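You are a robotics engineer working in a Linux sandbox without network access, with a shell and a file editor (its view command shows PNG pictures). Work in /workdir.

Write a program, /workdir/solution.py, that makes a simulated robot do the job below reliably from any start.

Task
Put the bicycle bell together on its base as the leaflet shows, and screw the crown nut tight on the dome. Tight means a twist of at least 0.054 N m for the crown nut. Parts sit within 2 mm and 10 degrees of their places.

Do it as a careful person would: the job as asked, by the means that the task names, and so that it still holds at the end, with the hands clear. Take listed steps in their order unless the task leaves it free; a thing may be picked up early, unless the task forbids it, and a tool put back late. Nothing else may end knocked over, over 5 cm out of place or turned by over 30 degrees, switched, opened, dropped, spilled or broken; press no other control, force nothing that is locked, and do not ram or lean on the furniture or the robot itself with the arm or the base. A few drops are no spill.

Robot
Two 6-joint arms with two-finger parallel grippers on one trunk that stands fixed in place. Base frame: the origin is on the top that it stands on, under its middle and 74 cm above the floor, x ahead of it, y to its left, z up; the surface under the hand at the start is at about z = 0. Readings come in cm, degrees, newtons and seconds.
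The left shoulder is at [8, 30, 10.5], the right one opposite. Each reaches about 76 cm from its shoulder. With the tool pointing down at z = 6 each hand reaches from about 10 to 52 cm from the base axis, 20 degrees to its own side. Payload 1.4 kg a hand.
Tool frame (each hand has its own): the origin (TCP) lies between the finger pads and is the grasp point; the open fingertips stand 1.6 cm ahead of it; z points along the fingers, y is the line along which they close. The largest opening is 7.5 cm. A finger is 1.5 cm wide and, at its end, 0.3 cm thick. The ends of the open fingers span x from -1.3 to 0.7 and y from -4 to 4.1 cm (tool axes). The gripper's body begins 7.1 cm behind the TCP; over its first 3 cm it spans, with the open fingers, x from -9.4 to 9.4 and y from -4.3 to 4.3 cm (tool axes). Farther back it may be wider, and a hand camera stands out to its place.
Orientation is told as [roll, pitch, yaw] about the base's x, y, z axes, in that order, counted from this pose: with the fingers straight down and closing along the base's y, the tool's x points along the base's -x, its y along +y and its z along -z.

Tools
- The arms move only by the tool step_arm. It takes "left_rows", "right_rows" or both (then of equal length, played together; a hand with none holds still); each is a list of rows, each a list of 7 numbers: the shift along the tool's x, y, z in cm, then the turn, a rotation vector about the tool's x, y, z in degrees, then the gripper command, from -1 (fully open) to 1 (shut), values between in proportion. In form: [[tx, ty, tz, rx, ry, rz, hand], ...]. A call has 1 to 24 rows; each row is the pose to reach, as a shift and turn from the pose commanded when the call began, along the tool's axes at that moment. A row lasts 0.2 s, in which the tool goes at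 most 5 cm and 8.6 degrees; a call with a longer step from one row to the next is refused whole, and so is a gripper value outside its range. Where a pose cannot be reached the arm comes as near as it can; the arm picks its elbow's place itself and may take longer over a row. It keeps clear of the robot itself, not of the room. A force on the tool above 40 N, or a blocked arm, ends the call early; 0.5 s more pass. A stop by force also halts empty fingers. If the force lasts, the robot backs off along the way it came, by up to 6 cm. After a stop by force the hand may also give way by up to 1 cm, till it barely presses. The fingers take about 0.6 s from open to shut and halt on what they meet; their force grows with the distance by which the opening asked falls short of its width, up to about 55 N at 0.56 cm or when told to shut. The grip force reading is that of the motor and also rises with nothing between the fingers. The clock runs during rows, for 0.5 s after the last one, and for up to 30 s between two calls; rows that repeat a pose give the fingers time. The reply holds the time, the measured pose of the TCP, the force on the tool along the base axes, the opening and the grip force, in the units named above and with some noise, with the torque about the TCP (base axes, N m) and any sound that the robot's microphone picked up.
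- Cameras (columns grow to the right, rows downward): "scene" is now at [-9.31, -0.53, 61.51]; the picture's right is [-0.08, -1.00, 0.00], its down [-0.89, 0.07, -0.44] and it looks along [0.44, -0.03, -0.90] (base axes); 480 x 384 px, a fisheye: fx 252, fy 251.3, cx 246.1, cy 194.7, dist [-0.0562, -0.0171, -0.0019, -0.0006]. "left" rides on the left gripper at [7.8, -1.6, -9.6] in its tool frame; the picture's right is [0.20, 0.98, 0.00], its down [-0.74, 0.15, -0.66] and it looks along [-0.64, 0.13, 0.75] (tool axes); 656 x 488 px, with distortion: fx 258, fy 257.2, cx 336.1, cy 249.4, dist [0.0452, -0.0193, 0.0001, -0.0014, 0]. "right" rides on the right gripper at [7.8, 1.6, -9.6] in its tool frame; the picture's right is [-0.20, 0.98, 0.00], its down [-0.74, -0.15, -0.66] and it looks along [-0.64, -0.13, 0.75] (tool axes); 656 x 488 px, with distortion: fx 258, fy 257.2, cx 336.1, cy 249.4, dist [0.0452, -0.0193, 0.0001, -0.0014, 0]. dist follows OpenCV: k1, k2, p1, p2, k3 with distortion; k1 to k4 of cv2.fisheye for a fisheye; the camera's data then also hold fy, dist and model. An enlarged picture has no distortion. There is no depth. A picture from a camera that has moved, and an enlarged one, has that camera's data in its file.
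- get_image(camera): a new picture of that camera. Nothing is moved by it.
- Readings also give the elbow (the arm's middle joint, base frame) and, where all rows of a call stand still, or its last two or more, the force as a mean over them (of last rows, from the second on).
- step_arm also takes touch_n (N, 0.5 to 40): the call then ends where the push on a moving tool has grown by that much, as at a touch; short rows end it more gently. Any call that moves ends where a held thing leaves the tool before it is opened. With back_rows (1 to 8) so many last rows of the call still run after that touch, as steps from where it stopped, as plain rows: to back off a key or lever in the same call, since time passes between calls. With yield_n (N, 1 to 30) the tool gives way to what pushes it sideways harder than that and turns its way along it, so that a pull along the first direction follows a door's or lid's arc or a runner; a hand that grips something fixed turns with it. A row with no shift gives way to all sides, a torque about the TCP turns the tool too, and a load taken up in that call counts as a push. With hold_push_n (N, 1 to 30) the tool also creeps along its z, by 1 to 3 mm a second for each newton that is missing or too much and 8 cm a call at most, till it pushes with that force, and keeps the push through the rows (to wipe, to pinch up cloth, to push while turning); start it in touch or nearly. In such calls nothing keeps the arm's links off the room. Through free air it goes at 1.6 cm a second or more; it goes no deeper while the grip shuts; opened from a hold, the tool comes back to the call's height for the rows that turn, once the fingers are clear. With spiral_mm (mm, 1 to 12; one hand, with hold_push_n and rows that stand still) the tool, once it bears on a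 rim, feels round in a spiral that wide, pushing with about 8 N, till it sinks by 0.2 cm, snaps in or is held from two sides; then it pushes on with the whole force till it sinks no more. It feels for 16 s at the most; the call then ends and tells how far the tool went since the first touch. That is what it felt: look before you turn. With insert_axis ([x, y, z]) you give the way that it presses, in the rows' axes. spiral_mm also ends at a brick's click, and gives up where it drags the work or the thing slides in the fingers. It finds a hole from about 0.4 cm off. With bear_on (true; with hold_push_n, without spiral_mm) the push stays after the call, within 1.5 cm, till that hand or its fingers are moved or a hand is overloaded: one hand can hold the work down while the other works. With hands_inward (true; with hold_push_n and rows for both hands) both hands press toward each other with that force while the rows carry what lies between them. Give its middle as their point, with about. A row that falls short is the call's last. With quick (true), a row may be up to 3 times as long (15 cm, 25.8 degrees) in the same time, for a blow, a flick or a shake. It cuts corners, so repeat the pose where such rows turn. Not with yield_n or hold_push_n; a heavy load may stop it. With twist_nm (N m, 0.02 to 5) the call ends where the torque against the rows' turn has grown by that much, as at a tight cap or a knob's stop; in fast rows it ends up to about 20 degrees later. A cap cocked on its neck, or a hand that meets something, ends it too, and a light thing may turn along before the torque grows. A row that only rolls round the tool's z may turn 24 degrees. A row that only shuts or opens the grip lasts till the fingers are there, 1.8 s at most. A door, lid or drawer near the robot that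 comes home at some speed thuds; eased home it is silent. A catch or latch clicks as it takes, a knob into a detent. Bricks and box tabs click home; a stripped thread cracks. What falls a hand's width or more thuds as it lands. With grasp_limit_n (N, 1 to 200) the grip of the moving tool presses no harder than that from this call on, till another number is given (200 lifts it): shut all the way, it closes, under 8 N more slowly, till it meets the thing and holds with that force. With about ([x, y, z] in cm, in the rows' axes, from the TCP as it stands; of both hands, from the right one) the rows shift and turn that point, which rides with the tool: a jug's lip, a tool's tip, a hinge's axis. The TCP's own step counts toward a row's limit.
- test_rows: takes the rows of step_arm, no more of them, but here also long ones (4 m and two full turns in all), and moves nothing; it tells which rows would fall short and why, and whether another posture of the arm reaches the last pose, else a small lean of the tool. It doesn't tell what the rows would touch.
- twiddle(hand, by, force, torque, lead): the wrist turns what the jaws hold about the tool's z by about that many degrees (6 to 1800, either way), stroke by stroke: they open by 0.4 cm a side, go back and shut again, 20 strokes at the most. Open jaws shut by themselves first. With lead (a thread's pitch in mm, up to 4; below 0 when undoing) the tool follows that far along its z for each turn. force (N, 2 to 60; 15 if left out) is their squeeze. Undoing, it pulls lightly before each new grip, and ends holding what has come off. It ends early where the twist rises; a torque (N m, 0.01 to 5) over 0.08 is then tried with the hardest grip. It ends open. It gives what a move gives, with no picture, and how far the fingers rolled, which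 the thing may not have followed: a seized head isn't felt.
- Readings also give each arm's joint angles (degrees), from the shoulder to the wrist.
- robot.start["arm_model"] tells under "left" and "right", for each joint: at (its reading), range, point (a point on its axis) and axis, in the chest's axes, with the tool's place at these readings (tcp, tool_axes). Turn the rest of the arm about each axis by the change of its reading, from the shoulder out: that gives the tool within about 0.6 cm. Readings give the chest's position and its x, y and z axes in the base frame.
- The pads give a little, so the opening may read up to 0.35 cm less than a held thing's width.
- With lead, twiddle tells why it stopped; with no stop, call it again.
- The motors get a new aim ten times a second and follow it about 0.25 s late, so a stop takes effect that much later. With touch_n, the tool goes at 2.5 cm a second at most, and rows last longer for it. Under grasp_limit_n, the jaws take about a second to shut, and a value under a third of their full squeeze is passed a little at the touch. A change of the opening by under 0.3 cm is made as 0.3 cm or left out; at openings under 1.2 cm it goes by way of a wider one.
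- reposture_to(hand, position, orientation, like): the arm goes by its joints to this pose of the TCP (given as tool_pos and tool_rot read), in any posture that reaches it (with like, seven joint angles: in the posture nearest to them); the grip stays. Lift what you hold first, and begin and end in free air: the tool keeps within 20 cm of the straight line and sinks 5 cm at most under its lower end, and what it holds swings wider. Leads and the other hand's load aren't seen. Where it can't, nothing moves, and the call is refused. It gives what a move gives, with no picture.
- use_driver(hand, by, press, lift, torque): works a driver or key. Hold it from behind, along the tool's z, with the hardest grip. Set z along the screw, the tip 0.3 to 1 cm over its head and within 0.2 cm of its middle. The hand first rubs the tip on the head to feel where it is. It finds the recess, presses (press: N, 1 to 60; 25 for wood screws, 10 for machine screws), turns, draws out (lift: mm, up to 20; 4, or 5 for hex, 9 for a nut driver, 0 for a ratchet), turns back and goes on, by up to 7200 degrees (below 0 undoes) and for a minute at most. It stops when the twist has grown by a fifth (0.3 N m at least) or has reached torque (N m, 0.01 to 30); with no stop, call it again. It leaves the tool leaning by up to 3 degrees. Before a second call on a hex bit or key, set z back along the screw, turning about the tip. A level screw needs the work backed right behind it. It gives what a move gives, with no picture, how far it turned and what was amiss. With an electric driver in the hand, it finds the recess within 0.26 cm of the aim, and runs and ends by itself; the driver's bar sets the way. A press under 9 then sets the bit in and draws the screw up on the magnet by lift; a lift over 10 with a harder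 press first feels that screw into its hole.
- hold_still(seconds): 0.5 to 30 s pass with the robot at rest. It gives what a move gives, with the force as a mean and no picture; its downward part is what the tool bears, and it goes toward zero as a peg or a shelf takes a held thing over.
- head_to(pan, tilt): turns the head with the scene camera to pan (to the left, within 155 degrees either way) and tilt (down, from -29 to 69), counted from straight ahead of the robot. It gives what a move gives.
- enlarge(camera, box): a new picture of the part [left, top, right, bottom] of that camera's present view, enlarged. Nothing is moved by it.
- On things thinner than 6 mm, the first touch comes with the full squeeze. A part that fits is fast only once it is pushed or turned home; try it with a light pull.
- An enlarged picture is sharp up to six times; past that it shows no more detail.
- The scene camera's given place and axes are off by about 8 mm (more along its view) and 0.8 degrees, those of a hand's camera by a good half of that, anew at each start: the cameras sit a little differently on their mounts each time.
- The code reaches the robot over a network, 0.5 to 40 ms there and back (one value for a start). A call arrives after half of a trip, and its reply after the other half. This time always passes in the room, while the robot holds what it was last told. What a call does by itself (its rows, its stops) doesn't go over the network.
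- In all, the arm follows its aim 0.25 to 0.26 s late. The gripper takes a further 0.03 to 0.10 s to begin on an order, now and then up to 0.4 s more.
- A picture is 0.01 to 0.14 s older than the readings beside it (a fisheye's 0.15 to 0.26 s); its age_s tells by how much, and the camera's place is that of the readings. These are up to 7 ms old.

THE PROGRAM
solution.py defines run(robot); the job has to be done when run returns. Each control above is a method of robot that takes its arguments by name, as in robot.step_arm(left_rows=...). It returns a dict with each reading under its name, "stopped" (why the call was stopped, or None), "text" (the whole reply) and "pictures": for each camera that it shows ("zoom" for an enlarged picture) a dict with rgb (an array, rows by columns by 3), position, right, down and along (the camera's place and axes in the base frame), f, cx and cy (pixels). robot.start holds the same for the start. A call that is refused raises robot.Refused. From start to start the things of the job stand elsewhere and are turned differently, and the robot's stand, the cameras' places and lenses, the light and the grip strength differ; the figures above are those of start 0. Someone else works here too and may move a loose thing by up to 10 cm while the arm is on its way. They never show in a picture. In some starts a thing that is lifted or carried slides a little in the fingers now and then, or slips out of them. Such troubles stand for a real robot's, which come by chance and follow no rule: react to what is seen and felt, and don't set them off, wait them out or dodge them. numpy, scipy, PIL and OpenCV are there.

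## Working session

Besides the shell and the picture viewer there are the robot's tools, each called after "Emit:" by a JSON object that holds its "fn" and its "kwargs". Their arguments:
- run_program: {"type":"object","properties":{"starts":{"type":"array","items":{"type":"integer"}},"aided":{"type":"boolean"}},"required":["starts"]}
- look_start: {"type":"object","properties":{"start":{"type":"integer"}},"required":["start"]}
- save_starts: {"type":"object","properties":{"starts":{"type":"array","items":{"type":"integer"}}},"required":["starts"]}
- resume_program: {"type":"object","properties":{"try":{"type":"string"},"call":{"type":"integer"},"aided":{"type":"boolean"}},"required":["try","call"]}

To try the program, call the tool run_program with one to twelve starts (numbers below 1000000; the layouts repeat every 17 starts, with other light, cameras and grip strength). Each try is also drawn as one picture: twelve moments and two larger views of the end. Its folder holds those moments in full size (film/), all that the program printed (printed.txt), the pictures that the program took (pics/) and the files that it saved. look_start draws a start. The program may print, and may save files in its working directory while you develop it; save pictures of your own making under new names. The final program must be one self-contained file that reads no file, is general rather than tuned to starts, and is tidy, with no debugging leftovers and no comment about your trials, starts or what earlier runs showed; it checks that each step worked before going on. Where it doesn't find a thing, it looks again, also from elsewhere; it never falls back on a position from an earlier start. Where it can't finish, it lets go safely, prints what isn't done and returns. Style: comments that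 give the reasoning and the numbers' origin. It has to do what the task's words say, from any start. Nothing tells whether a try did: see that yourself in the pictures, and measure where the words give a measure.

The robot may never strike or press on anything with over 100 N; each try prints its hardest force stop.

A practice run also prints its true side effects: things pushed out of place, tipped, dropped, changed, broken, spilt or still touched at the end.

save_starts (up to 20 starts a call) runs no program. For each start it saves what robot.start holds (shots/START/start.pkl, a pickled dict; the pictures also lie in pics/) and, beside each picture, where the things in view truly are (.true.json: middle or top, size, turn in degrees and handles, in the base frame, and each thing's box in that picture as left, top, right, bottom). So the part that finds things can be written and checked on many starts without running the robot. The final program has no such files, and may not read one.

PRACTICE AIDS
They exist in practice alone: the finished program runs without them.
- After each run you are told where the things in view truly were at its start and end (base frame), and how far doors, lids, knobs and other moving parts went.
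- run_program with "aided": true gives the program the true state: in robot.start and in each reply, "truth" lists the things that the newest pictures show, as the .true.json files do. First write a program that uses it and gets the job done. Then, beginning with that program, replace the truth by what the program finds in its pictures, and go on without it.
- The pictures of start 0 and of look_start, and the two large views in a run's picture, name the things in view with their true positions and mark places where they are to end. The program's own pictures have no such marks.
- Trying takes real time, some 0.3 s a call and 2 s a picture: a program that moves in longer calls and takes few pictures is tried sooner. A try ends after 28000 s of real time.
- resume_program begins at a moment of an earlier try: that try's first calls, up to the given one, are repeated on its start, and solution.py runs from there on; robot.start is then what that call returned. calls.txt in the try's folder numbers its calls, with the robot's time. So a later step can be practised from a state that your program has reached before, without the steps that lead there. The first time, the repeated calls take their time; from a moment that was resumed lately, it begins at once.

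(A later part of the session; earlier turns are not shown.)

```bash
cd /workdir && cat src/58_place.py
```

```text
# ----------------------------------------------------------------------------------------------
# Keeping track of where things are.
# ----------------------------------------------------------------------------------------------

# Furniture may stand beside the table, so nothing is sought further to the side than the parked arms reach.
ELBOW_ROOM = 47.0


def note(*words): pass


class Head:
    """The scene camera; `camera` is the best guess of its pose."""

    def __init__(self, robot):
        self.robot, self.lens, self.camera, self.cast = robot, None, None, np.zeros(2)

    def turn(self, pan, tilt):
        self.robot.head_to(pan=pan, tilt=tilt)
        self.lens = self.robot.get_image(camera="scene")["pictures"]["scene"]
        self.camera = camera_pose(self.lens)

    def look(self, point, span):
        return enlarged(self.robot, "scene", self.lens, self.camera, self.cast, point, span)

    def overview(self):
        place, along = self.camera[:3, 3], self.camera[:3, 2]
        return self.look(place - along * place[2] / along[2], 32)


class Workplace:
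    """The table as the cameras show it, and the hands' ways over it. All poses count from the base as first seen."""

    def __init__(self, robot):
        self.robot, self.room, self.parts, self.head = robot, Room(), kit(), Head(robot)
        self.arms = [Arm(robot, side) for side in ("left", "right")]
        self.bell, self.leaflet = None, None
        self.places, self.fitted = {}, []  # each part's last known pose; the parts that are in
        self.looks = {part: [] for part in self.parts}  # the directions from which each part has been inspected
        self.falls = {}  # where a part was when it left the fingers, until it has been found again

    def other(self, arm):
        return self.arms[1 - self.arms.index(arm)]

    def set_bell(self, T):
        for part in self.fitted:
            self.set_place(part, T @ inv(self.bell) @ self.places[part])
        self.bell = self.room.bell = T
        dots = BASE.dots(0.12)
        self.room.clouds["base"] = apply(T, np.r_[dots[dots[:, 2] > -0.3], thinned(dots, 0.4)])

    def set_board(self, T):
        self.room.board = level(*T[:2, 3], -TABLE_TOP, yaw_of(T))
        pegs = BOARD.dots(0.25)
        rim = np.concatenate([np.linspace(a, b, 200) for a, b in zip(CORNERS, np.roll(CORNERS, 1, 0))])
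        self.room.clouds["board"] = apply(self.room.board, np.r_[pegs[pegs[:, 2] > BOARD_TOP + 0.1], at_height(rim, BOARD_TOP)])

    def set_place(self, part, T):
        self.places[part] = T
        self.room.clouds[part.name] = apply(T, part.dots)

    def claim(self, part, T):
        """Notes a part that has been seen from close by; another that was taken to be there is somewhere else."""
        for other in self.kin(part):
            if other in self.places and norm((self.places[other] - T)[:2, 3]) < 1.2:
                self.forget(other)
        self.set_place(part, T)

    def forget(self, part):
        self.places.pop(part, None)
        self.room.clouds.pop(part.name, None)

    def in_cup(self, point):
        x, y, z = apply(inv(self.bell), point)
        return np.hypot(x, y) < 4.5 and z > -1.0

    def kin(self, part):
        """The parts still to go in that are of this one's colour, and so may be mistaken for it; itself among them."""
        return [other for other in self.parts if other.colour is part.colour and other not in self.fitted or other is part]

    def loose_screens(self, near, without, reach=8.0):
        """The fingers, and the parts near a place, but for those named."""
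        solid = fingers(self.arms[0].width).at(self.arms[0].tool) + fingers(self.arms[1].width).at(self.arms[1].tool)
        for part, T in self.places.items():
            if part not in without and norm(T[:3, 3] - near) < reach:
                solid += part.solid.at(T)
        return solid

    def screens(self, near, *without):
        """What may hide a part at that place from a hand's camera."""
        solid = self.loose_screens(near, without) + BASE.at(self.bell)
        return solid if self.room.floor(near) else solid + SLAB.at(self.room.board)

    def all_screens(self, *without):
        solid = self.loose_screens(self.bell[:3, 3], without, np.inf) + BASE.at(self.bell)
        return solid if self.leaflet is None else solid + LEAFLET.at(self.leaflet)

    def landmark(self, broad):
        """What the cameras go by, in the base's frame: the base and, if `broad`, also the board, the lever and the dome."""
        solid = BASE + BOARD.at(inv(self.bell) @ self.room.board) if broad else BASE
        for part in self.fitted:
            shape = part.solid.at(inv(self.bell) @ self.places[part])
            solid += shape if broad and part in (self.parts[0], self.parts[-2]) else shape.mute()
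        return solid

    def arm_screens(self):
        return self.arms[0].solid() + self.arms[1].solid()

    # ---- moving about

    def travel(self, arm, goal, load=None):
        """Takes the first free way that the robot, which knows its own body best, has nothing against."""
        self.room.clouds["other arm"] = self.other(arm).solid().dots(1.5)
        try:
            ways = islice(free_ways(self.room, arm, goal, load), 5)
            way = next((way for way in ways if not arm.shortfall(arm.path(way))), None)
        finally:
            del self.room.clouds["other arm"]
        if way is None:
            raise NoWay(f"the {arm.side} hand has no free way")
        arm.trail += [arm.angles, *way[:-1]]
        arm.swing(arm.path(way))

    def park(self, arm):
        """Draws the hand back to beside its shoulder, where it hides nothing from the head."""
        home = arm.chain.inverse(hand_pose((24, 40 * arm.outward, 14)))[0]
        while np.abs(arm.angles - home).max() > 3:
            try:
                self.travel(arm, home)
                break
            except NoWay:
                # The way by which it came was free, so it goes back a stretch of that.
                aims = arm.trail and arm.path([arm.trail.pop()])
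                note("RETRACE", arm.side, len(aims))
                if not aims or arm.shortfall(aims):
                    raise
                arm.swing(aims)
        arm.trail.clear()

    def viewpoints(self, arm, targets, offsets, screens, shunned):
        """Postures from which the hand's camera sees the targets, as (merit, joint angles, direction of view).

        The targets' middle is at one of the offsets in the tool's axes; the shunned directions count less.
        """
        point = targets.mean(0)
        tools = np.array([hand_pose(point, yaw, pitch) @ pose(np.negative(spot))
                          for spot, pitch, yaw in product(offsets, (-8, -22, -36), range(-180, 180, 15))])
        tools = tools[angle_between(point - (tools @ arm.mount)[:, :3, 3], -UP) < 78]
        angles = arm.angles_for(tools)
        tools, angles = (values[arm.leeway(angles) > 2.5] for values in (tools, angles))
        if not len(tools):
            return []
        gaps = self.room.clearance(arm, angles)
        gaps[np.abs(arm.chain.forward(angles)[1][..., 1]).max(1) > ELBOW_ROOM + 2] = 0
        found = []
        for camera, posture, gap in zip((tools @ arm.mount)[gaps > 1.5], angles[gaps > 1.5], gaps[gaps > 1.5]):
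            ray = point - camera[:3, 3]
            novelty = min([60.0] + [angle_between(ray, other) for other in shunned])
            merit = 3 * in_sight(camera, targets, screens).mean() + 0.1 * min(gap, 4) + 0.015 * novelty - 0.04 * norm(ray)
            # Steep views show most; the hand should look in from its own side, and not move further than it must.
            merit += -0.01 * angle_between(ray, -UP) - 0.3 * arm.outward * unit(ray)[1] - 0.002 * norm(posture - arm.angles)
            found.append((merit, posture, ray))
        return found

    def go_and_look(self, options):
        """Takes up the best of the viewpoints, given as (merit, joint angles, direction, arm), that has a free way."""
        for _, posture, ray, arm in sorted(options, key=lambda option: -option[0])[:6]:
            try:
                arm.opening = 7.5
                self.travel(arm, posture)
                return arm, ray
            except NoWay:
                continue
        raise NoWay("no hand finds a place to look from")

    # ---- the base, and what the arms learn from it

    def find_base(self):
        """The base's pose as the head sees it, and the picture; its blue plinth is about 8 cm across."""
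        wide, screens, best = self.head.overview(), self.arm_screens(), Fit(None)
        for _, pixel in patches(wide, BLUE, 8.0, screens)[:8]:
            x, y, _ = wide.ground(pixel, 3.0)
            # The base bears out some 3/4 of its edges; the leaflet's drawings of it, up to 1/2.
            picture = self.head.look((x, y, 3.0), 14) if best.support < 0.68 else None
            if picture is not None:
                guesses = [level(x, y, -TABLE_TOP, yaw) for yaw in range(-90, 91, 10)]
                fit = search([picture], BASE, guesses, flat(5), (2, 2, 1, 0.8, 0.8, 5), screens, rough=True)[0]
                note("find base", "", fit, guesses[9], [picture], BASE, screens)
                fit.pictures, best = [picture], max(best, fit, key=lambda fit: fit.support)
        if best.support < 0.58:
            raise Trouble("the bell's base isn't to be seen")
        return best.T, best.pictures[0]

    def find_origin(self):
        """Where the head sees the foot of its own mast. The camera's errors put that up to 3 cm from the origin."""
        picture = self.head.look(4 * UP, 9)
        fit = search([picture], MAST, [np.eye(4)], flat(4), (2, 2, 0.7, 0.01, 0.01, 0.01))[0] if picture else Fit(None)
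        note("origin", fit.support, picture and fit.T[:3, 3])
        return fit.T[:3, 3] * (1, 1, 0) if fit.support > 0.6 else np.zeros(3)

    def find_kit(self):
        """Finds base, board and leaflet. Base and board stand level on the table, which corrects the camera's pose."""
        base, close = self.find_base()
        wide, screens = self.head.overview(), self.arm_screens() + BASE.at(base)
        guesses = [base @ level(0, 0, 0, yaw) for yaw in range(-30, 31, 5)]
        board = search([wide], BOARD, guesses, flat(8), (2, 2, 0.3, 0.3, 0.3, 3), screens)[0]
        if board.support < 0.55:
            raise Trouble("the board isn't to be seen")
        both = refine([close, wide], BASE + BOARD.at(inv(base) @ board.T), base, (2, 2, 1, 0.8, 0.8, 1))
        note("board", board.support, both, base, [wide], BOARD, screens)
        bell = level(*both.T[:2, 3], -TABLE_TOP, yaw_of(both.T))
        self.head.camera = bell @ inv(both.T) @ self.head.camera
        origin = self.find_origin()
        self.set_bell(shifted(bell, -origin))
        wide.camera = close.camera = self.head.camera = shifted(self.head.camera, -origin)
        self.set_board(refine([close, wide], BOARD, self.bell @ inv(base) @ board.T, (1, 1, 1, 1, 1, 2), screens).T)
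        self.head.cast = colour_cast(close, self.room.board)

        # The leaflet stands somewhere behind the board and about faces the robot.
        guesses = [level(self.bell[0, 3] + 20, self.bell[1, 3], 0, yaw) for yaw in range(-30, 31, 4)]
        guesses = [shifted(T, (dx, dy, 0)) for T in guesses for dx in (-6, 6) for dy in (-10, 10)]
        fit = search([wide], LEAFLET, guesses, np.diag((6, 10, 0))[:2], (3, 3, 0.2, 0.3, 1, 3), screens, tries=6)[0]
        note("leaflet", "", fit, guesses[0], [wide], LEAFLET, screens)
        if fit.support < 0.65:
            raise Trouble("the leaflet, which the hands must keep clear of, isn't to be seen")
        self.leaflet = fit.T
        self.room.clouds["leaflet"] = apply(fit.T, LEAFLET.dots(1.0))

    def find_fingers(self, arm):
        """Learns where the camera sits on the hand, from the fingers in its picture."""
        arm.open_to(4.9)
        tool = arm.tool
        picture = arm.look(apply(tool, 0.6 * UP), 3.6)
        axes = picture.camera[:3, :3].T
        guesses = [shifted(tool, axes[2] * depth) for depth in (0, -0.6, 0.6, -1.2, 1.2)]
        fit = search([picture], fingers(arm.width), guesses, 1.5 * axes[:2], (0.5, 0.5, 0.5, 0.4, 0.15, 0.4))[0]
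        note("fingers", arm.side, fit, tool, [picture], fingers(arm.width), None)
        if fit.support > 0.55:
            arm.mount = inv(fit.T) @ picture.camera
        return fit.support > 0.55

    def sight(self, arm, height=0.5, span=3.6, unsure=False, broad=False):
        """A picture of the base whose camera is placed by the base in it; the arm learns from it."""
        picture = arm.look(apply(self.bell, height * UP), span)
        landmark, screens, fit = self.landmark(False), self.loose_screens(self.bell[:3, 3], self.fitted), Fit(self.bell)
        if broad:
            # The dome leaves too few of the base's edges to search by, so the arm has to be near the truth already.
            self.orient(arm)
            picture.camera, landmark = arm.tool @ arm.mount, self.landmark(True)
            fit = refine([picture], landmark, self.bell, (0.2, 0.2, 0.2, 0.4, 0.4, 0.4), screens, reaches=(12, 6, 3))
        elif not unsure:
            fit = search([picture], landmark, [self.bell], flat(0.5), (0.3, 0.3, 0.3, 0.5, 0.5, 0.5), screens, tries=1)[0]
        if fit.support < 0.65:
            # Readings may be 6 degrees off at first, which makes 4 cm; once learnt, the joints' play leaves 1.5 cm.
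            guesses = [self.bell @ level(0, 0, z, yaw) for yaw in ((0, -5, 5) if unsure else (0,)) for z in (0, -1, 1)]
            wider = search([picture], landmark, guesses, flat(4.0 if unsure else 1.5), (2, 2, 2, 6, 6, 6), screens)[0]
            fit = fit.unless(refine([picture], landmark, wider.T, (2, 2, 2, 6, 6, 6), screens, reaches=(5, 3)))
        note("base", arm.side, fit, self.bell, [picture], landmark, screens, arm)
        if fit.support < 0.58:
            raise Trouble(f"the {arm.side} camera doesn't find the base where it was")
        arm.learn(self.bell, fit)
        picture.camera = self.bell @ inv(fit.T) @ picture.camera
        return picture

    def orient(self, arm):
        """Lets the arm learn from whatever its camera sees of board and base, wherever it is."""
        picture, T = arm.wide_view(), pose(apply(arm.tool, TIP * UP))
        landmark = (self.landmark(True).at(self.bell) + LEAFLET.at(self.leaflet).mute()).at(inv(T))
        screens = self.loose_screens(T[:3, 3], self.fitted, np.inf) + PALM.at(arm.tool) + self.other(arm).solid()
        fit = refine([picture], landmark, T, (0.3, 0.3, 0.3, 0.6, 0.6, 0.6), screens, reaches=(10, 5, 3), count=300)
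        miss = offset(T, fit.T)
        note("orient", arm.side, fit, T)
        # The arm is seldom off by half as much as this; a fit that is has taken one edge for another.
        if fit.support > 0.7 and fit.count > 80 and norm(miss[:3]) < 0.6 and norm(miss[3:]) < 1.4:
            # The board's edges are a little rounded, which limits what they can tell.
< truncated lines 278-288 >
...re = within_reach(arm, T)
                if self.room.clearance(arm, posture[None])[0] < 1.0:
                    continue
                self.travel(arm, posture)
                arm.cast = colour_cast(self.sight(arm, -1.0, 7.0, unsure=True), self.room.board)
                views.append(arm.wide_view())
            except Trouble:
                continue
            if len(views) == 4:
                break
        if len(views) < 2:
            raise Trouble(f"the {arm.side} camera doesn't find the base")
        # The hand's camera tells more finely than the head's where the board lies.
        screens = self.all_screens() + fingers(arm.width).at(arm.tool)
        self.set_board(refine(views, BOARD, self.room.board, (0.1, 0.1, 0.001, 0.001, 0.001, 0.3), screens, reaches=(5, 3)).T)
        self.park(arm)

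    def survey(self):
        for pan, tilt in ((0, 55), (20, 50), (-20, 50), (0, 45)):
            try:
                self.head.turn(pan, tilt)
                self.find_kit()
                break
            except Trouble as trouble:
                print(f"With the head at {pan}, {tilt}: {trouble}.")
        else:
            raise Trouble("the kit isn't to be seen")
        for arm in self.arms:
            self.park(arm)
        self.review()
        for arm in self.arms:
            # Dark fingers show badly against a shadow, but well against the board.
            for T in (None, hand_pose(self.bell[:3, 3] * (1, 1, 0) + (-6, arm.outward * 12, 17))):
                if T is not None:
                    self.travel(arm, within_reach(arm, T))
                if self.find_fingers(arm):
                    break
            else:
                raise Trouble(f"the {arm.side} camera doesn't find its fingers")
            arm.opening = 7.5
            self.calibrate(arm)

    def check_base(self):
        """Follows the base if it has been moved."""
        picture, screens = self.head.look(self.bell[:3, 3] - 3 * UP, 10), self.loose_screens(self.bell[:3, 3], ())
        fit = search([picture], BASE, [self.bell], flat(1.0), (1, 1, 0.01, 0.01, 0.01, 3), screens, tries=1)[0]
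        note("check base", "", fit, self.bell)
        try:
            T = fit.T if fit.support > 0.55 else self.find_base()[0]
        except Trouble:
            return  # A dome that has dropped onto the post hides it; the hands' cameras will tell.
        # The head tells the base's place to 0.3 cm and 0.3 degrees.
        if norm(T[:2, 3] - self.bell[:2, 3]) > 0.5 or abs(yaw_of(T) - yaw_of(self.bell)) > 0.9:
            self.set_bell(level(*T[:2, 3], -TABLE_TOP, yaw_of(T)))
            for arm in self.arms:
                arm.doubt(0.5, 1.5)
                self.calibrate(arm)

    # ---- the parts

    def tiles(self, columns):
        """Pictures from the head, each of some 20 cm of the table within the hands' reach."""
        pictures = (self.head.look((x, self.bell[1, 3] + y, 0), 10) for x in (10, 26, 44) for y in columns)
        return [picture for picture in pictures if picture is not None]

    def candidates(self, part, pictures, screens, most=6):
        """Grounded fits of the part at the clearest patches of its colour; the likeliest comes first."""
        spots = [(clearness, picture, pixel) for picture in pictures
                 for clearness, pixel in patches(picture, part.colour, part.girth, screens) if picture.inside(pixel, 12)]
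        points = [self.places[other][:3, 3] for other in self.kin(part) if other in self.places and other is not part]
        fits = []
        for clearness, picture, pixel in sorted(spots, key=lambda spot: -spot[0]):
            point = picture.ground(pixel, self.room.floor(picture.ground(pixel, 0.5)) + 0.5) - 0.5 * UP
            # The robot's own feet are no parts, and nothing can be taken from behind the leaflet.
            taken = min(norm(point[:2]) - 5.7, *(norm((point - arm.chain.points[0])[:2]) - 6.5 for arm in self.arms))
            depth, aside, _ = apply(inv(self.leaflet), point)
            beyond = abs(point[1]) > ELBOW_ROOM or depth > (2 if abs(aside) < 21 else 12)
            if taken < 0 or beyond or any(norm((point - other)[:2]) < 1.2 for other in points):
                continue
            points.append(point)
            fit, eye = identify(picture, part, point, 0.3 * part.size + 0.3, screens)[0], picture.camera[:3, 3]
            # From 1 cm nearer, so that a part on a peg isn't taken to lie behind the peg.
            fit.T = self.room.grounded(part, shifted(fit.T, unit(eye - point)), eye)
            # From the head, edges tell little about the smallest parts; their patches have a clearness of 0.2 and more.
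            fit.score = fit.score * np.clip(clearness / 0.2, 0, 1) ** 2 + 0.5 * clearness
            fit.pictures = [picture]
            fits.append(fit)
            if len(fits) == most:
                break
        return sorted(fits, key=lambda fit: -fit.score)

    def review(self):
        """With both hands drawn back, checks that things are where they were, and looks for those that aren't."""
        for arm in self.arms:
            self.park(arm)
        self.check_base()
        tiles, arms = self.tiles((-21, 0, 21)), self.arm_screens()
        # The spring is the least plain, so it comes last, when the others are known.
        for part in sorted(self.parts, key=lambda part: part.colour is BLACK):
            if part in self.fitted:
                continue
            screens, least = self.all_screens(part) + arms, 0.3
            if part in self.places:
                T = self.places[part]
                if self.in_cup(T[:3, 3]) or in_sight(self.head.camera, apply(T, part.dots[::9]), screens).mean() < 0.6:
                    continue
                tile = min(tiles, key=lambda tile: norm(tile.pixels(T[:3, 3]) - (tile.width / 2, tile.height / 2)))
                fit = search([tile], part.solid, [T], flat(1.0), (0.6, 0.6, 0.3, 2, 2, 3), screens, tries=2)[0]
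                least = max(least, judge(tile, part, fit, screens).score + 0.25)
                note("still", part.name, round(fit.score, 2))
                if fit.score > 0.45:
                    continue
            for fit in self.candidates(part, tiles, screens)[:1]:
                note("scan", f"{part.name} {fit.score:.2f}", fit, self.bell, fit.pictures, part.solid, screens)
                if fit.score > least:
                    self.set_place(part, fit.T)

    def look_at(self, part, point, radius):
        """Brings the hand that sees the place best to look at it; gives that hand."""
        targets = point + at_height(np.r_[circle(radius, n=10), circle(radius / 2, n=6)], 0.3)
        screens, shunned = self.all_screens(*self.kin(part)) + SLAB.at(self.room.board), self.looks[part][-4:]
        offsets = [(1.5, 0, depth) for depth in (7, 11, 15) if depth > 1.5 * radius]
        options = [(*option, arm) for arm in self.arms for option in self.viewpoints(arm, targets, offsets, screens, shunned)]
        if options:
            self.park(self.other(max(options, key=lambda option: option[0])[3]))
        arm, ray = self.go_and_look(options)
        self.looks[part].append(ray)
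        self.orient(arm)
        return arm

    def inspect(self, part, point, radius):
        """A close look for the part within `radius` of a point on the floor. Gives the likeliest fit."""
        try:
            arm = self.look_at(part, point, part.size / 2 + radius / 3)
        except NoWay:
            return Fit(self.bell)
        picture = arm.look(point + 0.5 * UP, 0.6 * part.size + radius)
        screens, eye = self.screens(point, *self.kin(part)), picture.camera[:3, 3]
        fit = scrutinise(picture, part, point, radius, screens, self.room)
        note("inspect", f"{part.name} {fit.score:.2f} t{tilt_of(fit.T):.0f}", fit, level(*point), [picture], part.solid, screens)
        # A ring's edges fit the nut's knurling fairly well, so the other kind of part has its say.
        for rival in [other for other in self.kin(part) if other.size != part.size][-1:]:
            claim = scrutinise(picture, rival, point, radius, screens, self.room)
            note("rival", f"{rival.name} {claim.score:.2f} t{tilt_of(claim.T):.0f}", claim, level(*point))
            same = angle_between(apply(claim.T, rival.middle) - eye, apply(fit.T, part.middle) - eye) < 3.5
            if claim.score > max(fit.score, FOUND):
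                self.claim(rival, self.room.grounded(rival, claim.T, eye))
                fit.score *= not same
        if fit.score < FOUND or not self.in_cup(apply(fit.T, part.middle)):
            fit.T = self.room.grounded(part, fit.T, eye)
            return fit
        # In the cup it may lie on anything, so the other hand's camera has to tell its height.
        self.stand_by(self.other(arm), apply(fit.T, part.dots[::9]), arm.tool, part)
        both = self.watch(arm, part, fit.T, 1.0, 8.0)
        fit.T = both.T if both.support > 0.5 else fit.T
        return fit

    def leads(self, part):
        """Places where the part may be, with their radius: the likeliest first, then further and further afield."""
        def under(T):
            middle = apply(T, part.middle)
            return np.r_[middle[:2], apply(T, part.dots)[:, 2].min()], 1.5

        cup, fall = (apply(self.bell, 0.5 * UP), 2.8), self.falls.pop(part, None)
        # The cup comes first: a ring that has dropped onto its pin must not get its twin put on top of it.
        if fall is not None and self.in_cup(fall):
            yield cup
        if part in self.places:
            yield under(self.places[part])
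            self.forget(part)
        if fall is not None and not self.in_cup(fall):
            yield np.r_[fall[:2], self.room.floor(fall)], 4.0
        # It may have been taken for another of its colour.
        yield from [under(self.places[other]) for other in self.kin(part) if other in self.places]
        for arm in self.arms:
            self.park(arm)
        screens = self.all_screens(part) + self.arm_screens()
        fits = self.candidates(part, self.tiles((-42, -21, 0, 21, 42)), screens, 10)
        likely = sum(fit.score > 0.3 for fit in fits[:3])
        yield from (under(fit.T) for fit in fits[:likely])
        # The head doesn't see well into the cup, nor behind the base.
        yield from [cup] * 2
        yield from ((apply(self.bell, (7, y, BOARD_TOP)), 4.0) for y in (3, -3))
        yield from (under(fit.T) for fit in fits[likely:6] if fit.score > 0.15)
        yield from ((apply(self.bell, (x, 0, PLINTH[2])), 4.0) for x in (-2.5, 2.5))
        for x, y in product((4, -10, -22), (12, -12, 28, -28)):
            point = self.bell[:3, 3] * (1, 1, 0) + (x, y, 0)
            try:
                arm = self.look_at(part, point, 8.0)
            except NoWay:
                continue
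            fits = self.candidates(part, [arm.look(point, 11)], self.all_screens(part))
            yield from (under(fit.T) for fit in fits[:2] if fit.score > 0.3)

    def locate(self, part):
        for point, radius in self.leads(part):
            fit = self.inspect(part, point, radius)
            middle = apply(fit.T, part.middle)
            if 0.2 < fit.score < FOUND + 0.1 or fit.score > FOUND and radius > 3:
                # A faint or distant sighting is followed up from another side.
                again = self.inspect(part, np.r_[middle[:2], apply(fit.T, part.dots)[:, 2].min()], 1.5)
                fit = again if again.score > fit.score - 0.2 else fit
            if fit.score > FOUND:
                self.claim(part, fit.T)
                return fit.T
        raise Lost(f"the {part.name} isn't to be found")

    # ---- seeing a part at the base with both hands' cameras

    def stand_by(self, arm, targets, tool, part):
        """Brings a hand to where its camera sees the targets from the side.

        The other hand works at about that pose, or up to 4 cm above it, and rolls as far as the part asks.
        """
        worker, roll = self.other(arm), 220.0 if part is self.parts[-1] else 50.0 if part.round else 20.0
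        postures = np.array([within_reach(worker, shifted(tool, height * UP)) for height in (0, 4)]).repeat(7, 0)
        postures[:, -1] = np.clip(postures[:, -1] + roll * np.tile(np.linspace(-1, 1, 7), 2), *(0.95 * worker.chain.limits[-1]))
        taken = np.concatenate([worker.solid(posture).dots(2.0) for posture in (worker.angles, *postures)])
        taken = thinned(taken, 1.5)
        screens = self.screens(self.bell[:3, 3], part) + fingers(worker.width).at(tool)
        shunned = [targets.mean(0) - (tool @ worker.mount)[:3, 3]]

        def apart(posture):
            hand = hand_gap(apply(inv(arm.poses_at(posture)[0]), taken), 0.0, 7.5)
            return min(hand.min(), link_gaps(arm, posture, taken)[0])

        # At these places in the tool's axes the targets show between the open fingers, from 30 to 45 cm.
        offsets = [(-16, 0, 9), (-20, 0, 9), (-19, 0, 13), (-23, 0, 15), (-27, 0, 17), (-30, 0, 15)]
        options = self.viewpoints(arm, targets, offsets, screens, shunned)
        gaps, least = [apart(posture) for _, posture, _ in options], 0.0
        # The arms' shapes are known to about 3 cm, so the robot is asked, too, whether they would meet.
        for _ in range(3):
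            self.go_and_look([(merit + 0.15 * min(gap, 5), *rest, arm) for (merit, *rest), gap in zip(options, gaps) if gap > least])
            note("stand by", arm.side, apart(arm.angles), norm(targets.mean(0) - (arm.tool @ arm.mount)[:3, 3]))
            if "other arm" not in worker.shortfall(list(worker.chain.forward(postures)[0])):
                return
            least = apart(arm.angles) + 2.5
            if least > max(gaps):
                return

    def both_sights(self, arm, part, T):
        height = np.clip(apply(inv(self.bell) @ T, part.middle)[2], 0.5, 2.2)
        broad = part in self.parts[-2:]  # The dome hides the cup.
        return [self.sight(hand, height, 5.1 if broad else 3.6, broad=broad) for hand in (arm, self.other(arm))]

    def watch(self, arm, part, T, radius, lean=0.0, pictures=None):
        """Fits a part at the base that lies within `radius` and about `lean` degrees of pose T."""
        self.set_place(part, T)
        pictures = pictures or self.both_sights(arm, part, T)
        screens = self.screens(T[:3, 3], part)
        turns = [np.zeros(3)] + [axis * angle for axis in np.r_[np.eye(3), -np.eye(3)]
                                 for angle in np.arange(lean, 0, -max(7.0, lean / 8))]
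        guesses = [swung(T, apply(T, part.middle), turn @ arm.tool[:3, :3].T) for turn in turns]
        give = 2.0 + lean / 30
        fit = search(pictures, part.solid, guesses, np.eye(3) * radius, (0.2, 0.2, 0.2, give, give, give), screens,
                     tries=min(len(turns) + 2, 8))[0]
        fit.T, fit.pictures = part.like(fit.T, T), pictures
        note("watch", part.name, fit, T, pictures, part.solid, screens)
        return fit
```

```bash
cd /workdir && cat src/60_job.py
```

```text
# ----------------------------------------------------------------------------------------------
# The job.
# ----------------------------------------------------------------------------------------------

class Job(Workplace):
    def __init__(self, robot):
        super().__init__(robot)
        self.hold = None  # the part that is in a hand
        self.tried = {part: [] for part in self.parts}  # the ways in which each part has been gone for
        self.stirred = False  # whether a loose part has been in the cup since the fitted ones were last seen
        self.twist_felt = None  # on the nut, once it is tight
        self.mishaps = (Trouble, robot.Refused)

    def seat_of(self, part):
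        """Where the part belongs, given how those before it lie."""
        lever, spring, gear, link, rotor, ring, other_ring, dome, nut = self.parts
        if part is spring:
            hook = apply(inv(self.bell) @ self.places[lever], np.r_[LEVER_HOOK, 0])[:2]
            return self.bell @ level(*(hook + SPRING_PIN) / 2, 0.255, bearing(SPRING_PIN - hook))
        if part in (ring, other_ring):
            yaw = 90 + wrap(yaw_of(inv(self.bell) @ self.places[rotor]) - 90, 180)
            return self.bell @ level(0, 0, ROTOR_DECK, yaw) @ level(RING_PIN if part is ring else -RING_PIN, 0, 0)
        return self.bell @ {lever: level(*LEVER_PIN, 0), gear: level(*GEAR_PIN, 0),
                            link: level(*(LEVER_PIN + GEAR_PIN) / 2, 0.6, bearing(GEAR_PIN - LEVER_PIN)),
                            rotor: level(0, 0, 0, 90), dome: level(0, 0, DOME_SEAT), nut: level(0, 0, NUT_SEAT)}[part]

    def misses(self, part, T):
        """From each of the part's holes to where it belongs."""
        return apply(part.like(self.seat_of(part), T), part.holes) - apply(T, part.holes)

    def seated(self, part, T):
        """The task allows 2 mm and 10 degrees; a little is kept in hand for the errors of measuring."""
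        seat = part.like(self.seat_of(part), T)
        return norm(apply(T, part.dots) - apply(seat, part.dots), axis=1).max() < 0.17 and norm(offset(seat, T)[3:]) < 7

    def engaged(self, part, T):
        """Whether the pins are in the part's holes."""
        miss = self.misses(part, T)
        return norm(miss[:, :2], axis=1).max() < 0.15 and -miss[:, 2].min() < part.rise - 0.07 and tilt_of(T) < 12 + part.roll

    # ---- taking and leaving

    def examine(self, arm, part, T, radius):
        """The part's pose, within `radius` of T, as the hand that is about to take it sees it."""
        middle = apply(T, part.middle)
        if self.in_cup(middle):
            fit = self.watch(arm, part, T, min(radius, 0.3))
        else:
            self.orient(arm)
            picture, screens = arm.look(middle, 0.6 * part.size + radius), self.screens(middle, part)

            def fitted(turns, give):
                guesses = [swung(T, middle, turn) for turn in turns]
                return search([picture], part.solid, guesses, flat(radius), (radius, radius, 0.3, give, give, 3), screens)[0]

            leans = norm(lean_of(part, T)) > 3
            fit = fitted(np.outer((0, -4, 4) if radius > 1 else (0,), UP), 2.0 if leans else 0.1)
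            if leans or fit.support < 0.7:
                other = fitted(at_height(np.r_[circle(6, n=6), circle(12, n=6)], 0), 5.0)
                fit = other if other.support > fit.support + 0.03 else fit
            note("part", part.name, fit, T, [picture], part.solid, screens)
            # What the part rests on tells its distance to about 1 mm; its size in a clear picture tells it better.
            slide = (self.room.grounded(part, fit.T, picture.camera[:3, 3]) - fit.T)[:3, 3]
            note("   slide", slide)
            fit.T = shifted(fit.T, slide * np.interp(fit.support, (0.6, 0.75), (0.5, 0.2)) * (norm(slide) < 0.5))
        if fit.support < 0.5:
            raise Trouble(f"the {part.name} isn't where it was seen")
        return part.like(fit.T, T)

    def reach_for(self, hold, height, above=0.0):
        """Brings the open fingers around the part, from that height, looking after each step.

        With `above`, the fingertips are lined up so far over their place, and then feel for the floor.
        """
        arm, part = hold.arm, hold.part
        for step in range(7):
            goal, tolerance = shifted(hold.tool, (height + above) * UP), 0.04 + 0.1 * height
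            arm.settle(goal, TIP * UP, tolerance)
            blocked = arm.pressing and (apply(arm.tool, TIP * UP) - apply(goal, TIP * UP))[2] > tolerance
            arm.ease()
            hold.found_at(self.examine(arm, part, hold.start, 0.6))
            self.set_place(part, hold.start)
            miss = apply(hold.tool, TIP * UP) + above * UP - apply(arm.tool, TIP * UP)
            note("   miss", miss, blocked, above)
            if blocked and miss[2] < -0.25:
                break
            if height == 0 and norm(miss * (1, 1, not (blocked or above))) < 0.09 + 0.02 * step:
                if above:
                    arm.nudge((min(miss[2], 0) - 0.55) * UP, pace=0.3)
                    note("   touch", apply(arm.tool, TIP * UP) - apply(hold.tool, TIP * UP), arm.reading[:3, 3] - arm.aim[:3, 3], arm.force)
                    arm.ease()
                return
            if norm(miss[:2]) < 0.2:
                height = 0.0
        raise Trouble(f"the fingers don't get around the {part.name}")

    def way_in(self, picks):
        """The best hold with which the part goes straight from where it lies to its seat, or None."""
        part = picks.part
        # The nut has to be held along its axis, to be turned by the wrist.
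        usable = part.grips[:, 2, 2] < -0.999 if part is self.parts[-1] else True
        return picks.for_goal(shifted(self.seat_of(part), part.drop * UP), part.rise - part.drop + 0.3, usable)

    def choose(self, part, T):
        """The best hold for the part. Only where there is no other may the fingers come close to things, or brush them."""
        for play, slack in ((TAKE_PLAY, 0.0), (0.4, 0.0), (0.16, 0.04), (0.16, 0.25)):
            picks = Picks(self.room, self.arms, part, T, play, slack)
            for way in self.tried[part]:
                picks.shun(*way)
            hold = self.way_in(picks) or picks.for_turning()
            if hold:
                note("PLAN", part.name, hold, slack)
                return hold
        raise Stuck(f"no hand can take the {part.name} as it lies")

    def approach(self, part, T):
        """Brings a hand to 3 cm above its hold on the part, and gives that hold."""
        middle = apply(T, part.middle)
        here = [norm(tool[:3, 3] - middle) < 1.5 + part.size / 2 and not shunned for _, tool, shunned in self.tried[part]]
        if sum(here) >= 4 and not self.in_cup(middle):
            raise Stuck(f"four tries haven't got the {part.name} away from where it lies")
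        for _ in range(4):
            hold = self.choose(part, T)
            arm = hold.arm
            try:
                self.park(self.other(arm))
                arm.open_to(hold.width + hold.play)
                self.travel(arm, within_reach(arm, shifted(hold.tool, 3 * UP)))
                reached = not arm.shortfall([arm.aim_for(hold.tool)])
            except NoWay:
                reached = False
            self.tried[part].append((arm, hold.tool, not reached))
            if reached:
                return hold
        raise Stuck(f"no hand gets to the {part.name}")

    def drag(self, part, T):
        """Draws a part out of a tight spot. The fingertips, pressed on it with some 6 N, grip better than the table does."""
        for arm, tool, shift in islice(drags(self.room, self.arms, part, T), 3):
            try:
                self.park(self.other(arm))
                arm.grasp(CARRY_FORCE)
                self.travel(arm, within_reach(arm, shifted(tool, 2 * UP)))
            except NoWay:
                continue
            note("DRAG", part.name, arm.side, tool[:3, 3], shift)
            for height in (1.2, 0.4):
                self.orient(arm)
                arm.settle(shifted(tool, height * UP), TIP * UP, 0.05)
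            arm.nudge(-0.9 * UP, pace=0.3)
            arm.nudge(shift, pace=0.4)
            self.set_place(part, shifted(T, shift))
            self.withdraw(arm)
            arm.open_to(RELEASE_PLAY)
            return
        raise Trouble(f"the {part.name} can't be drawn clear")

    def take(self, hold):
        arm, part = hold.arm, hold.part
        if self.in_cup(hold.start[:3, 3]):
            self.stand_by(self.other(arm), apply(hold.start, part.dots[::9]), hold.tool, part)
        to_floor = self.room.headroom(hold.tool[None], hold.width + hold.play)[0] < 0.1
        hold.found_at(self.examine(arm, part, hold.start, 1.5))
        self.reach_for(hold, 1.0, 0.15 * to_floor)
        planned, hold.held = hold.held, inv(arm.tool) @ hold.start
        # The fingers bring the part to their middle as they shut.
        hold.held[1, 3] += (apply(planned, part.middle) - apply(hold.held, part.middle))[1] + hold.aside
        arm.grasp(CARRY_FORCE)
        note("grasped", arm.width, hold.width, offset(planned, inv(arm.tool) @ hold.start))
        if not hold.firm:
            raise Trouble(f"the fingers missed the {part.name}")
        self.hold = hold

    def withdraw(self, arm):
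        """Lifts the hand straight up: by 1.5 cm, and near the base until what it holds is above the post."""
        low = apply(arm.tool, TIP * UP)
        if self.hold and self.hold.arm is arm:
            low[2] = min(low[2], apply(self.hold.place, self.hold.part.dots)[:, 2].min())
        rise = max(1.5, self.bell[2, 3] + POST_TOP + 0.6 - low[2] if self.in_cup(low) else 0.0)
        arm.play(arm.path([within_reach(arm, shifted(arm.tool, h * UP)) for h in np.linspace(0, rise, 4)[1:]], pace=0.8))

    def let_go(self):
        hold, self.hold = self.hold, None
        self.set_place(hold.part, hold.place)
        hold.arm.open_to(hold.width + RELEASE_PLAY)
        self.withdraw(hold.arm)

    def lay_down(self):
        """Lays the held part on a free spot, if possible so that it can go in from there; else back where it was."""
        hold = self.hold
        arm, part = hold.arm, hold.part
        self.park(self.other(arm))
        tools = put_downs(self.room, hold)

        def handy(tool):
            T = tool @ hold.held
            return tilt_of(T) < 26 and self.way_in(Picks(self.room, self.arms, part, swung(T, T[:3, 3], lean_of(part, T))))

        for tool in (*islice(filter(handy, tools[:12]), 2), *tools[:12:3], shifted(hold.tool, 0.1 * UP)):
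            try:
                self.travel(arm, within_reach(arm, shifted(tool, 1.5 * UP)), hold)
            except NoWay:
                continue
            note("lay down", part.name, tool[:3, 3], tilt_of(tool @ hold.held))
            arm.settle(tool, TIP * UP, 0.1, pace=0.5)
            if norm((tool - hold.tool)[:3, 3]) > 2:
                self.tried[part].clear()
            self.let_go()
            return
        raise Trouble(f"there is no place to lay the {part.name} down")

    # ---- putting a part in

    def check_hold(self, first=False):
        """Measures anew how the part sits in the fingers; tells how far its holes are from where they belong."""
        hold = self.hold
        arm, part = hold.arm, hold.part
        if not hold.firm:
            raise Trouble(f"the {part.name} has slipped")
        fit = self.watch(arm, part, hold.place, *((0.4, 3.0) if first else (0.2, 0.0)))
        if first or fit.support < 0.62:
            # It may have slid in the fingers.
            fit = fit.unless(self.watch(arm, part, hold.place, 1.0, 28.0, fit.pictures))
        if first and fit.support < 0.62:
            # Or it has rolled over as the fingers shut.
            fit = fit.unless(self.watch(arm, part, hold.place, 0.6, 120.0, fit.pictures))
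        if fit.support < 0.42:
            raise Trouble(f"the {part.name} isn't in the fingers as it was")
        note("   at", self.misses(part, fit.T).mean(0), tilt_of(fit.T), "in hand", offset(hold.place, fit.T), "lag", arm.reading[:3, 3] - arm.aim[:3, 3], arm.force, arm.width)
        hold.held = inv(arm.tool) @ fit.T
        return self.misses(part, fit.T)

    def best_seat(self):
        """The pose at its seat that suits the part as it is now held, and how far above that it is let go; or None."""
        hold = self.hold
        arm, part = hold.arm, hold.part
        seat = part.like(self.seat_of(part), hold.place)
        yaws = range(-45, 46, 15) if part.round and not self.engaged(part, hold.place) else [0]
        rolls = np.unique(np.linspace(-part.roll, part.roll, 5))
        seats = np.array([seat @ pose(turn=(roll, 0, yaw)) for roll, yaw in product(rolls, yaws)])
        costs = np.array([0.05 * norm(offset(hold.place, T)[3:]) + 0.08 * tilt_of(T) for T in seats])
        # Let go with the pins 0.2 cm into its holes, it still slides home.
        drops = np.arange(part.drop, max(part.rise - 0.2, part.drop + 0.01), 0.12)
        for slack in (0.03, 0.15):
            merits = np.array([rate_tools(self.room, arm, part, shifted(seats, drop * UP) @ inv(hold.held),
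                                          np.full(len(seats), hold.width), RELEASE_PLAY, part.rise - drop + 0.3,
                                          MOST_LEAN + 10, slack) - costs - 1.5 * drop for drop in drops])
            if merits.max() > -np.inf:
                i, k = np.unravel_index(merits.argmax(), merits.shape)
                note("best seat", slack, drops[i], offset(seat, seats[k])[3:], norm(offset(hold.place, seats[k])[3:]))
                return seats[k], drops[i]
        return None

    def line_up(self, seat, miss):
        """Brings the part's holes to just above the pins; it comes down only while it is on course."""
        hold = self.hold
        arm, part = hold.arm, hold.part
        ready = part.rise + 0.12 + 0.006 * tilt_of(seat)
        for step in range(10):
            height, aside = -miss[:, 2].mean(), norm(miss[:, :2], axis=1).max()
            if height < ready + 0.2 and aside < 0.04 + 0.006 * step and angle_between(hold.place[:3, 2], seat[:3, 2]) < 2:
                break
            height = max(ready, height - (1.8 if aside < 0.3 else 0.0))
            tool = shifted(seat, height * UP) @ inv(hold.held)
            arm.settle(tool, apply(hold.held, part.holes.mean(0)), 0.025 + 0.1 * (height - ready))
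            miss = self.check_hold()
        return miss

    def lower(self, seat, miss, height):
        """Lowers the part to that height above its seat, rubbing it round if it sticks. Tells how far off it ends."""
        hold = self.hold
        for radius in (0, 0, 0.1, 0.17):
            turn = rotvec(hold.part.like(seat, hold.place) @ inv(hold.place))
            hold.arm.nudge(miss.mean(0) + height * UP, turn * (norm(turn) > 1.2), apply(hold.place, hold.part.holes.mean(0)), pace=0.3)
            if radius:
                aim = hold.arm.aim
                hold.arm.play([shifted(aim, np.r_[step, 0]) for step in circle(radius, n=9, span=(0, 360))] + [aim] * 2)
            miss = self.check_hold()
            if -miss[:, 2].min() < height + 0.1:
                break
        return miss

    def insert(self):
        """Brings the held part onto its pins, and down them as far as the fingers have room."""
        hold = self.hold
        arm, part = hold.arm, hold.part
        if not self.engaged(part, hold.place):
            self.withdraw(arm)
            over = shifted(hold.goal, (self.bell[2, 3] + POST_TOP + 0.6 - hold.goal[2, 3]) * UP)
            self.travel(arm, within_reach(arm, over @ inv(hold.held)), hold)
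            targets = apply(shifted(hold.goal, part.rise * UP), part.dots[::9])
            self.stand_by(self.other(arm), targets, hold.goal @ inv(hold.held), part)
        miss = self.check_hold(first=True)
        for _ in range(4):
            if self.engaged(part, hold.place):
                break
            seat, drop = self.best_seat() or (None, None)
            if seat is None:
                raise Trouble(f"the {part.name} can't go in as it is held")
            miss = self.lower(seat, self.line_up(seat, miss), max(drop, part.rise - 0.3))
        if not self.engaged(part, hold.place):
            raise Trouble(f"the {part.name} doesn't go on")
        seat, drop = self.best_seat() or (None, None)
        while seat is not None and part is not self.parts[-1]:
            height = max(drop, -miss[:, 2].mean() - 0.6)
            miss = self.lower(seat, miss, min(height, -miss[:, 2].mean()))
            if height == drop or -miss[:, 2].min() > height + 0.1:
                break

    def confirm(self, arm, part):
        """Checks that the part sits as it should, and that those before it still do."""
        seat = part.like(self.seat_of(part), self.places[part])
        fit = self.watch(arm, part, seat, 0.35, 4.0)
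        if fit.support < 0.6:
            fit = fit.unless(self.watch(arm, part, seat, 1.0, 21.0, fit.pictures))
        self.set_place(part, fit.T)
        note("FINAL", part.name, offset(seat, fit.T), fit.support)
        if fit.support < 0.45 or not self.seated(part, fit.T):
            raise Trouble(f"the {part.name} doesn't sit in its place")
        self.fitted.append(part)
        self.stirred = False
        # The dome hides the others.
        if part not in self.parts[-2:]:
            self.recheck(arm, self.fitted[:-1], fit.pictures)

    def recheck(self, arm, parts, pictures):
        """Strikes those of the parts off the list that the pictures no longer show in their places."""
        for earlier in parts:
            check = self.watch(arm, earlier, self.places[earlier], 0.15, 5.0, pictures)
            # Too little may show to tell. Where enough does, a part in its place has 0.65 and more of its edges borne out.
            if check.count > 150 and check.support > 0.65:
                self.set_place(earlier, check.T)
                note("EARLIER", earlier.name, offset(earlier.like(self.seat_of(earlier), check.T), check.T), check.support)
            if check.count > 150 and check.support < 0.35 or not self.seated(earlier, self.places[earlier]):
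                note("UNSEATED", earlier.name)
                self.fitted.remove(earlier)

    def look_over(self):
        """Checks the fitted parts, which a loose one may have knocked or drawn off their pins."""
        last, cup = self.fitted[-1], apply(self.bell, 0.5 * UP)
        arm = self.look_at(last, cup, 2.5)
        self.stand_by(self.other(arm), cup + at_height(circle(2.0, n=12), 0), arm.tool, last)
        self.recheck(arm, list(self.fitted), self.both_sights(arm, last, self.places[last]))

    # ---- the nut

    def twist(self, arm):
        """The torque against a turn that tightens, as a mean of five readings."""
        twists = []
        for _ in range(5):
            arm.read(self.robot.hold_still(seconds=0.5))
            twists.append(arm.twist)
        return np.mean(twists)

    def reach_for_nut(self, hold, height):
        """Centres the open fingers, at the roll that they have, on the nut, which stands that far above its seat."""
        hold.held = pose((0.06, 0, TIP + 0.25), FINGERS_DOWN)
        hold.start = hold.part.like(shifted(self.seat_of(hold.part), height * UP), hold.place)
        self.reach_for(hold, 0.0)

    def run_down(self, hold):
        """Spins the nut down its thread of 0.7 mm pitch, two turns at a time, until it bears on the dome."""
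        arm, nut = hold.arm, hold.part
        height, idle = -self.misses(nut, hold.place)[0, 2], 0
        while idle < 3:
            reply = self.robot.twiddle(hand=arm.side, by=720, force=25, torque=0.08, lead=0.7)
            self.hold = None  # From the first stroke on it sits on the post.
            arm.read(reply)
            # The hand may creep up between the strokes, until the fingers shut above the nut.
            arm.aim, bears = arm.reading, reply["stopped"] and arm.width > 1
            arm.open_to(hold.width + TAKE_PLAY)
            fit = self.watch(arm, nut, shifted(self.seat_of(nut), max(height - 0.1, 0) * UP), 0.3, 4.0)
            before, height = height, -self.misses(nut, fit.T)[0, 2]
            note("twiddled", reply["text"][reply["text"].find("fingers rolled"):].replace("\n", "; "), "height", height, arm.angles[5], arm.width)
            if fit.support < 0.5 or not self.engaged(nut, fit.T):
                raise Trouble("the nut doesn't take the thread")
            if height < 0.06 and bears:
                return
            idle = idle + 1 if height > before - 0.03 else 0
            self.reach_for_nut(hold, height)
        if height > 0.1:
            raise Trouble("the nut doesn't go further down")

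    def tighten(self, hold):
        """Turns the nut on with the full squeeze until the wrist feels clearly more than the 0.054 N m that are asked for.

        A nut that bears stops within a degree. The fingers then slip over its knurls, so that the twist swells
        every 22 degrees, to 0.1 N m and more. The wrist's own friction wavers by 0.02 N m, so two steps count.
        """
        arm = hold.arm
        for wanted in (0.09, 0.08, 0.07, 0.07):
            self.reach_for_nut(hold, 0.0)
            # The wrist needs room to roll on. Its own friction is felt with the fingers still open.
            arm.glide(arm.aim @ pose(turn=-max(6.0, 60 - arm.roll_left) * UP))
            self.reach_for_nut(hold, 0.0)
            arm.glide(arm.aim @ pose(turn=6 * UP))
            friction = self.twist(arm)
            arm.grasp(FULL_FORCE)
            if not hold.firm:
                raise Trouble("the fingers missed the nut")
            twists = [0.0]
            while len(twists) < 14 and np.mean(twists[-2:]) < wanted:
                arm.glide(arm.aim @ pose(turn=3 * UP), pace=1.0)
                twists.append(self.twist(arm) - friction)
                note("twist", wanted, twists[-1], friction, arm.angles[5], arm.width)
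            arm.open_to(hold.width + TAKE_PLAY)
            if np.mean(twists[-2:]) >= wanted:
                return np.mean(twists[-2:])
        raise Trouble("the nut doesn't come tight")

    # ---- all of it

    def fit(self, part):
        """One attempt to bring the part to its seat, or at least to where it can go in from."""
        self.review()
        T = self.locate(part)
        if self.in_cup(T[:3, 3]):
            self.stirred = True
        elif self.stirred and self.fitted and part is not self.parts[-1]:
            self.stirred = False
            self.look_over()
            return
        if self.seated(part, T) and (part is not self.parts[-1] or self.twist_felt):
            self.fitted.append(part)
            return
        try:
            hold = self.approach(part, T)
        except Stuck as trouble:
            self.tried[part].clear()
            if self.engaged(part, T):
                raise
            print(f"As {trouble}, it is drawn aside.")
            self.drag(part, T)
            return
        self.take(hold)
        if hold.goal is None:
            self.withdraw(hold.arm)
            self.lay_down()
            return
        self.insert()
        if part is self.parts[-1]:
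            self.run_down(hold)
            self.twist_felt = self.tighten(hold)
            print(f"The crown nut is tight: the wrist felt {self.twist_felt:.2f} N m.")
            self.withdraw(hold.arm)
        else:
            self.let_go()
        self.confirm(hold.arm, part)

    def recover(self):
        """Frees the hands after a mishap: a part that is still held is laid down, and the hands rise."""
        hold = self.hold
        if hold:
            # If the part has slipped out, the fingers now shut on nothing.
            hold.arm.grasp(CARRY_FORCE)
            hold.width = hold.arm.width + 0.1
            if hold.width < 0.2:
                self.hold, self.falls[hold.part] = None, apply(hold.place, hold.part.middle)
                self.stirred |= self.in_cup(self.falls[hold.part])
                self.forget(hold.part)
            elif self.engaged(hold.part, hold.place):
                self.let_go()
            else:
                self.withdraw(hold.arm)
                self.lay_down()
        for arm in self.arms:
            if arm.opening == 0:
                arm.open_to(arm.width + RELEASE_PLAY)
            if arm.tool[2, 3] < self.bell[2, 3] + POST_TOP + 2.5:
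                self.withdraw(arm)

    def persist(self, step):
        """Tries a step up to three times; tells whether it worked."""
        for _ in range(3):
            try:
                step()
                return True
            except self.mishaps as trouble:
                print(f"Then: {trouble}.")
        return False

    def assemble(self):
        patience = dict.fromkeys(self.parts, 10.0)
        while len(self.fitted) < len(self.parts):
            part = next(part for part in self.parts if part not in self.fitted)
            if patience[part] <= 0:
                raise Trouble(f"the {part.name} can't be put in")
            try:
                patience[part] -= 0.5
                self.fit(part)
            except self.mishaps as trouble:
                print(f"At the {part.name}: {trouble}.")
                note("TROUBLE", part.name, trouble)
                # A search of the whole table is made twice at the most.
                patience[part] -= 4.5 if isinstance(trouble, Lost) else 0.5
                if not self.persist(self.recover) and self.hold:
                    raise Trouble(f"the {part.name} can't be laid down") from None

    def finish(self):
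        """Leaves the hands empty and clear of the bell, as far as they get."""
        self.persist(self.recover)
        for arm in self.arms:
            self.persist(partial(self.park, arm))


def run(robot):
    job = Job(robot)
    try:
        job.survey()
        job.assemble()
        print("The bell is put together.")
    except job.mishaps as trouble:
        missing = ", ".join(part.name for part in job.parts if part not in job.fitted)
        print(f"Not done, as {trouble}. Not in place: {missing}.")
    finally:
        # Until the leaflet has been found, the hands haven't moved.
        if job.leaflet is not None:
            job.finish()
```

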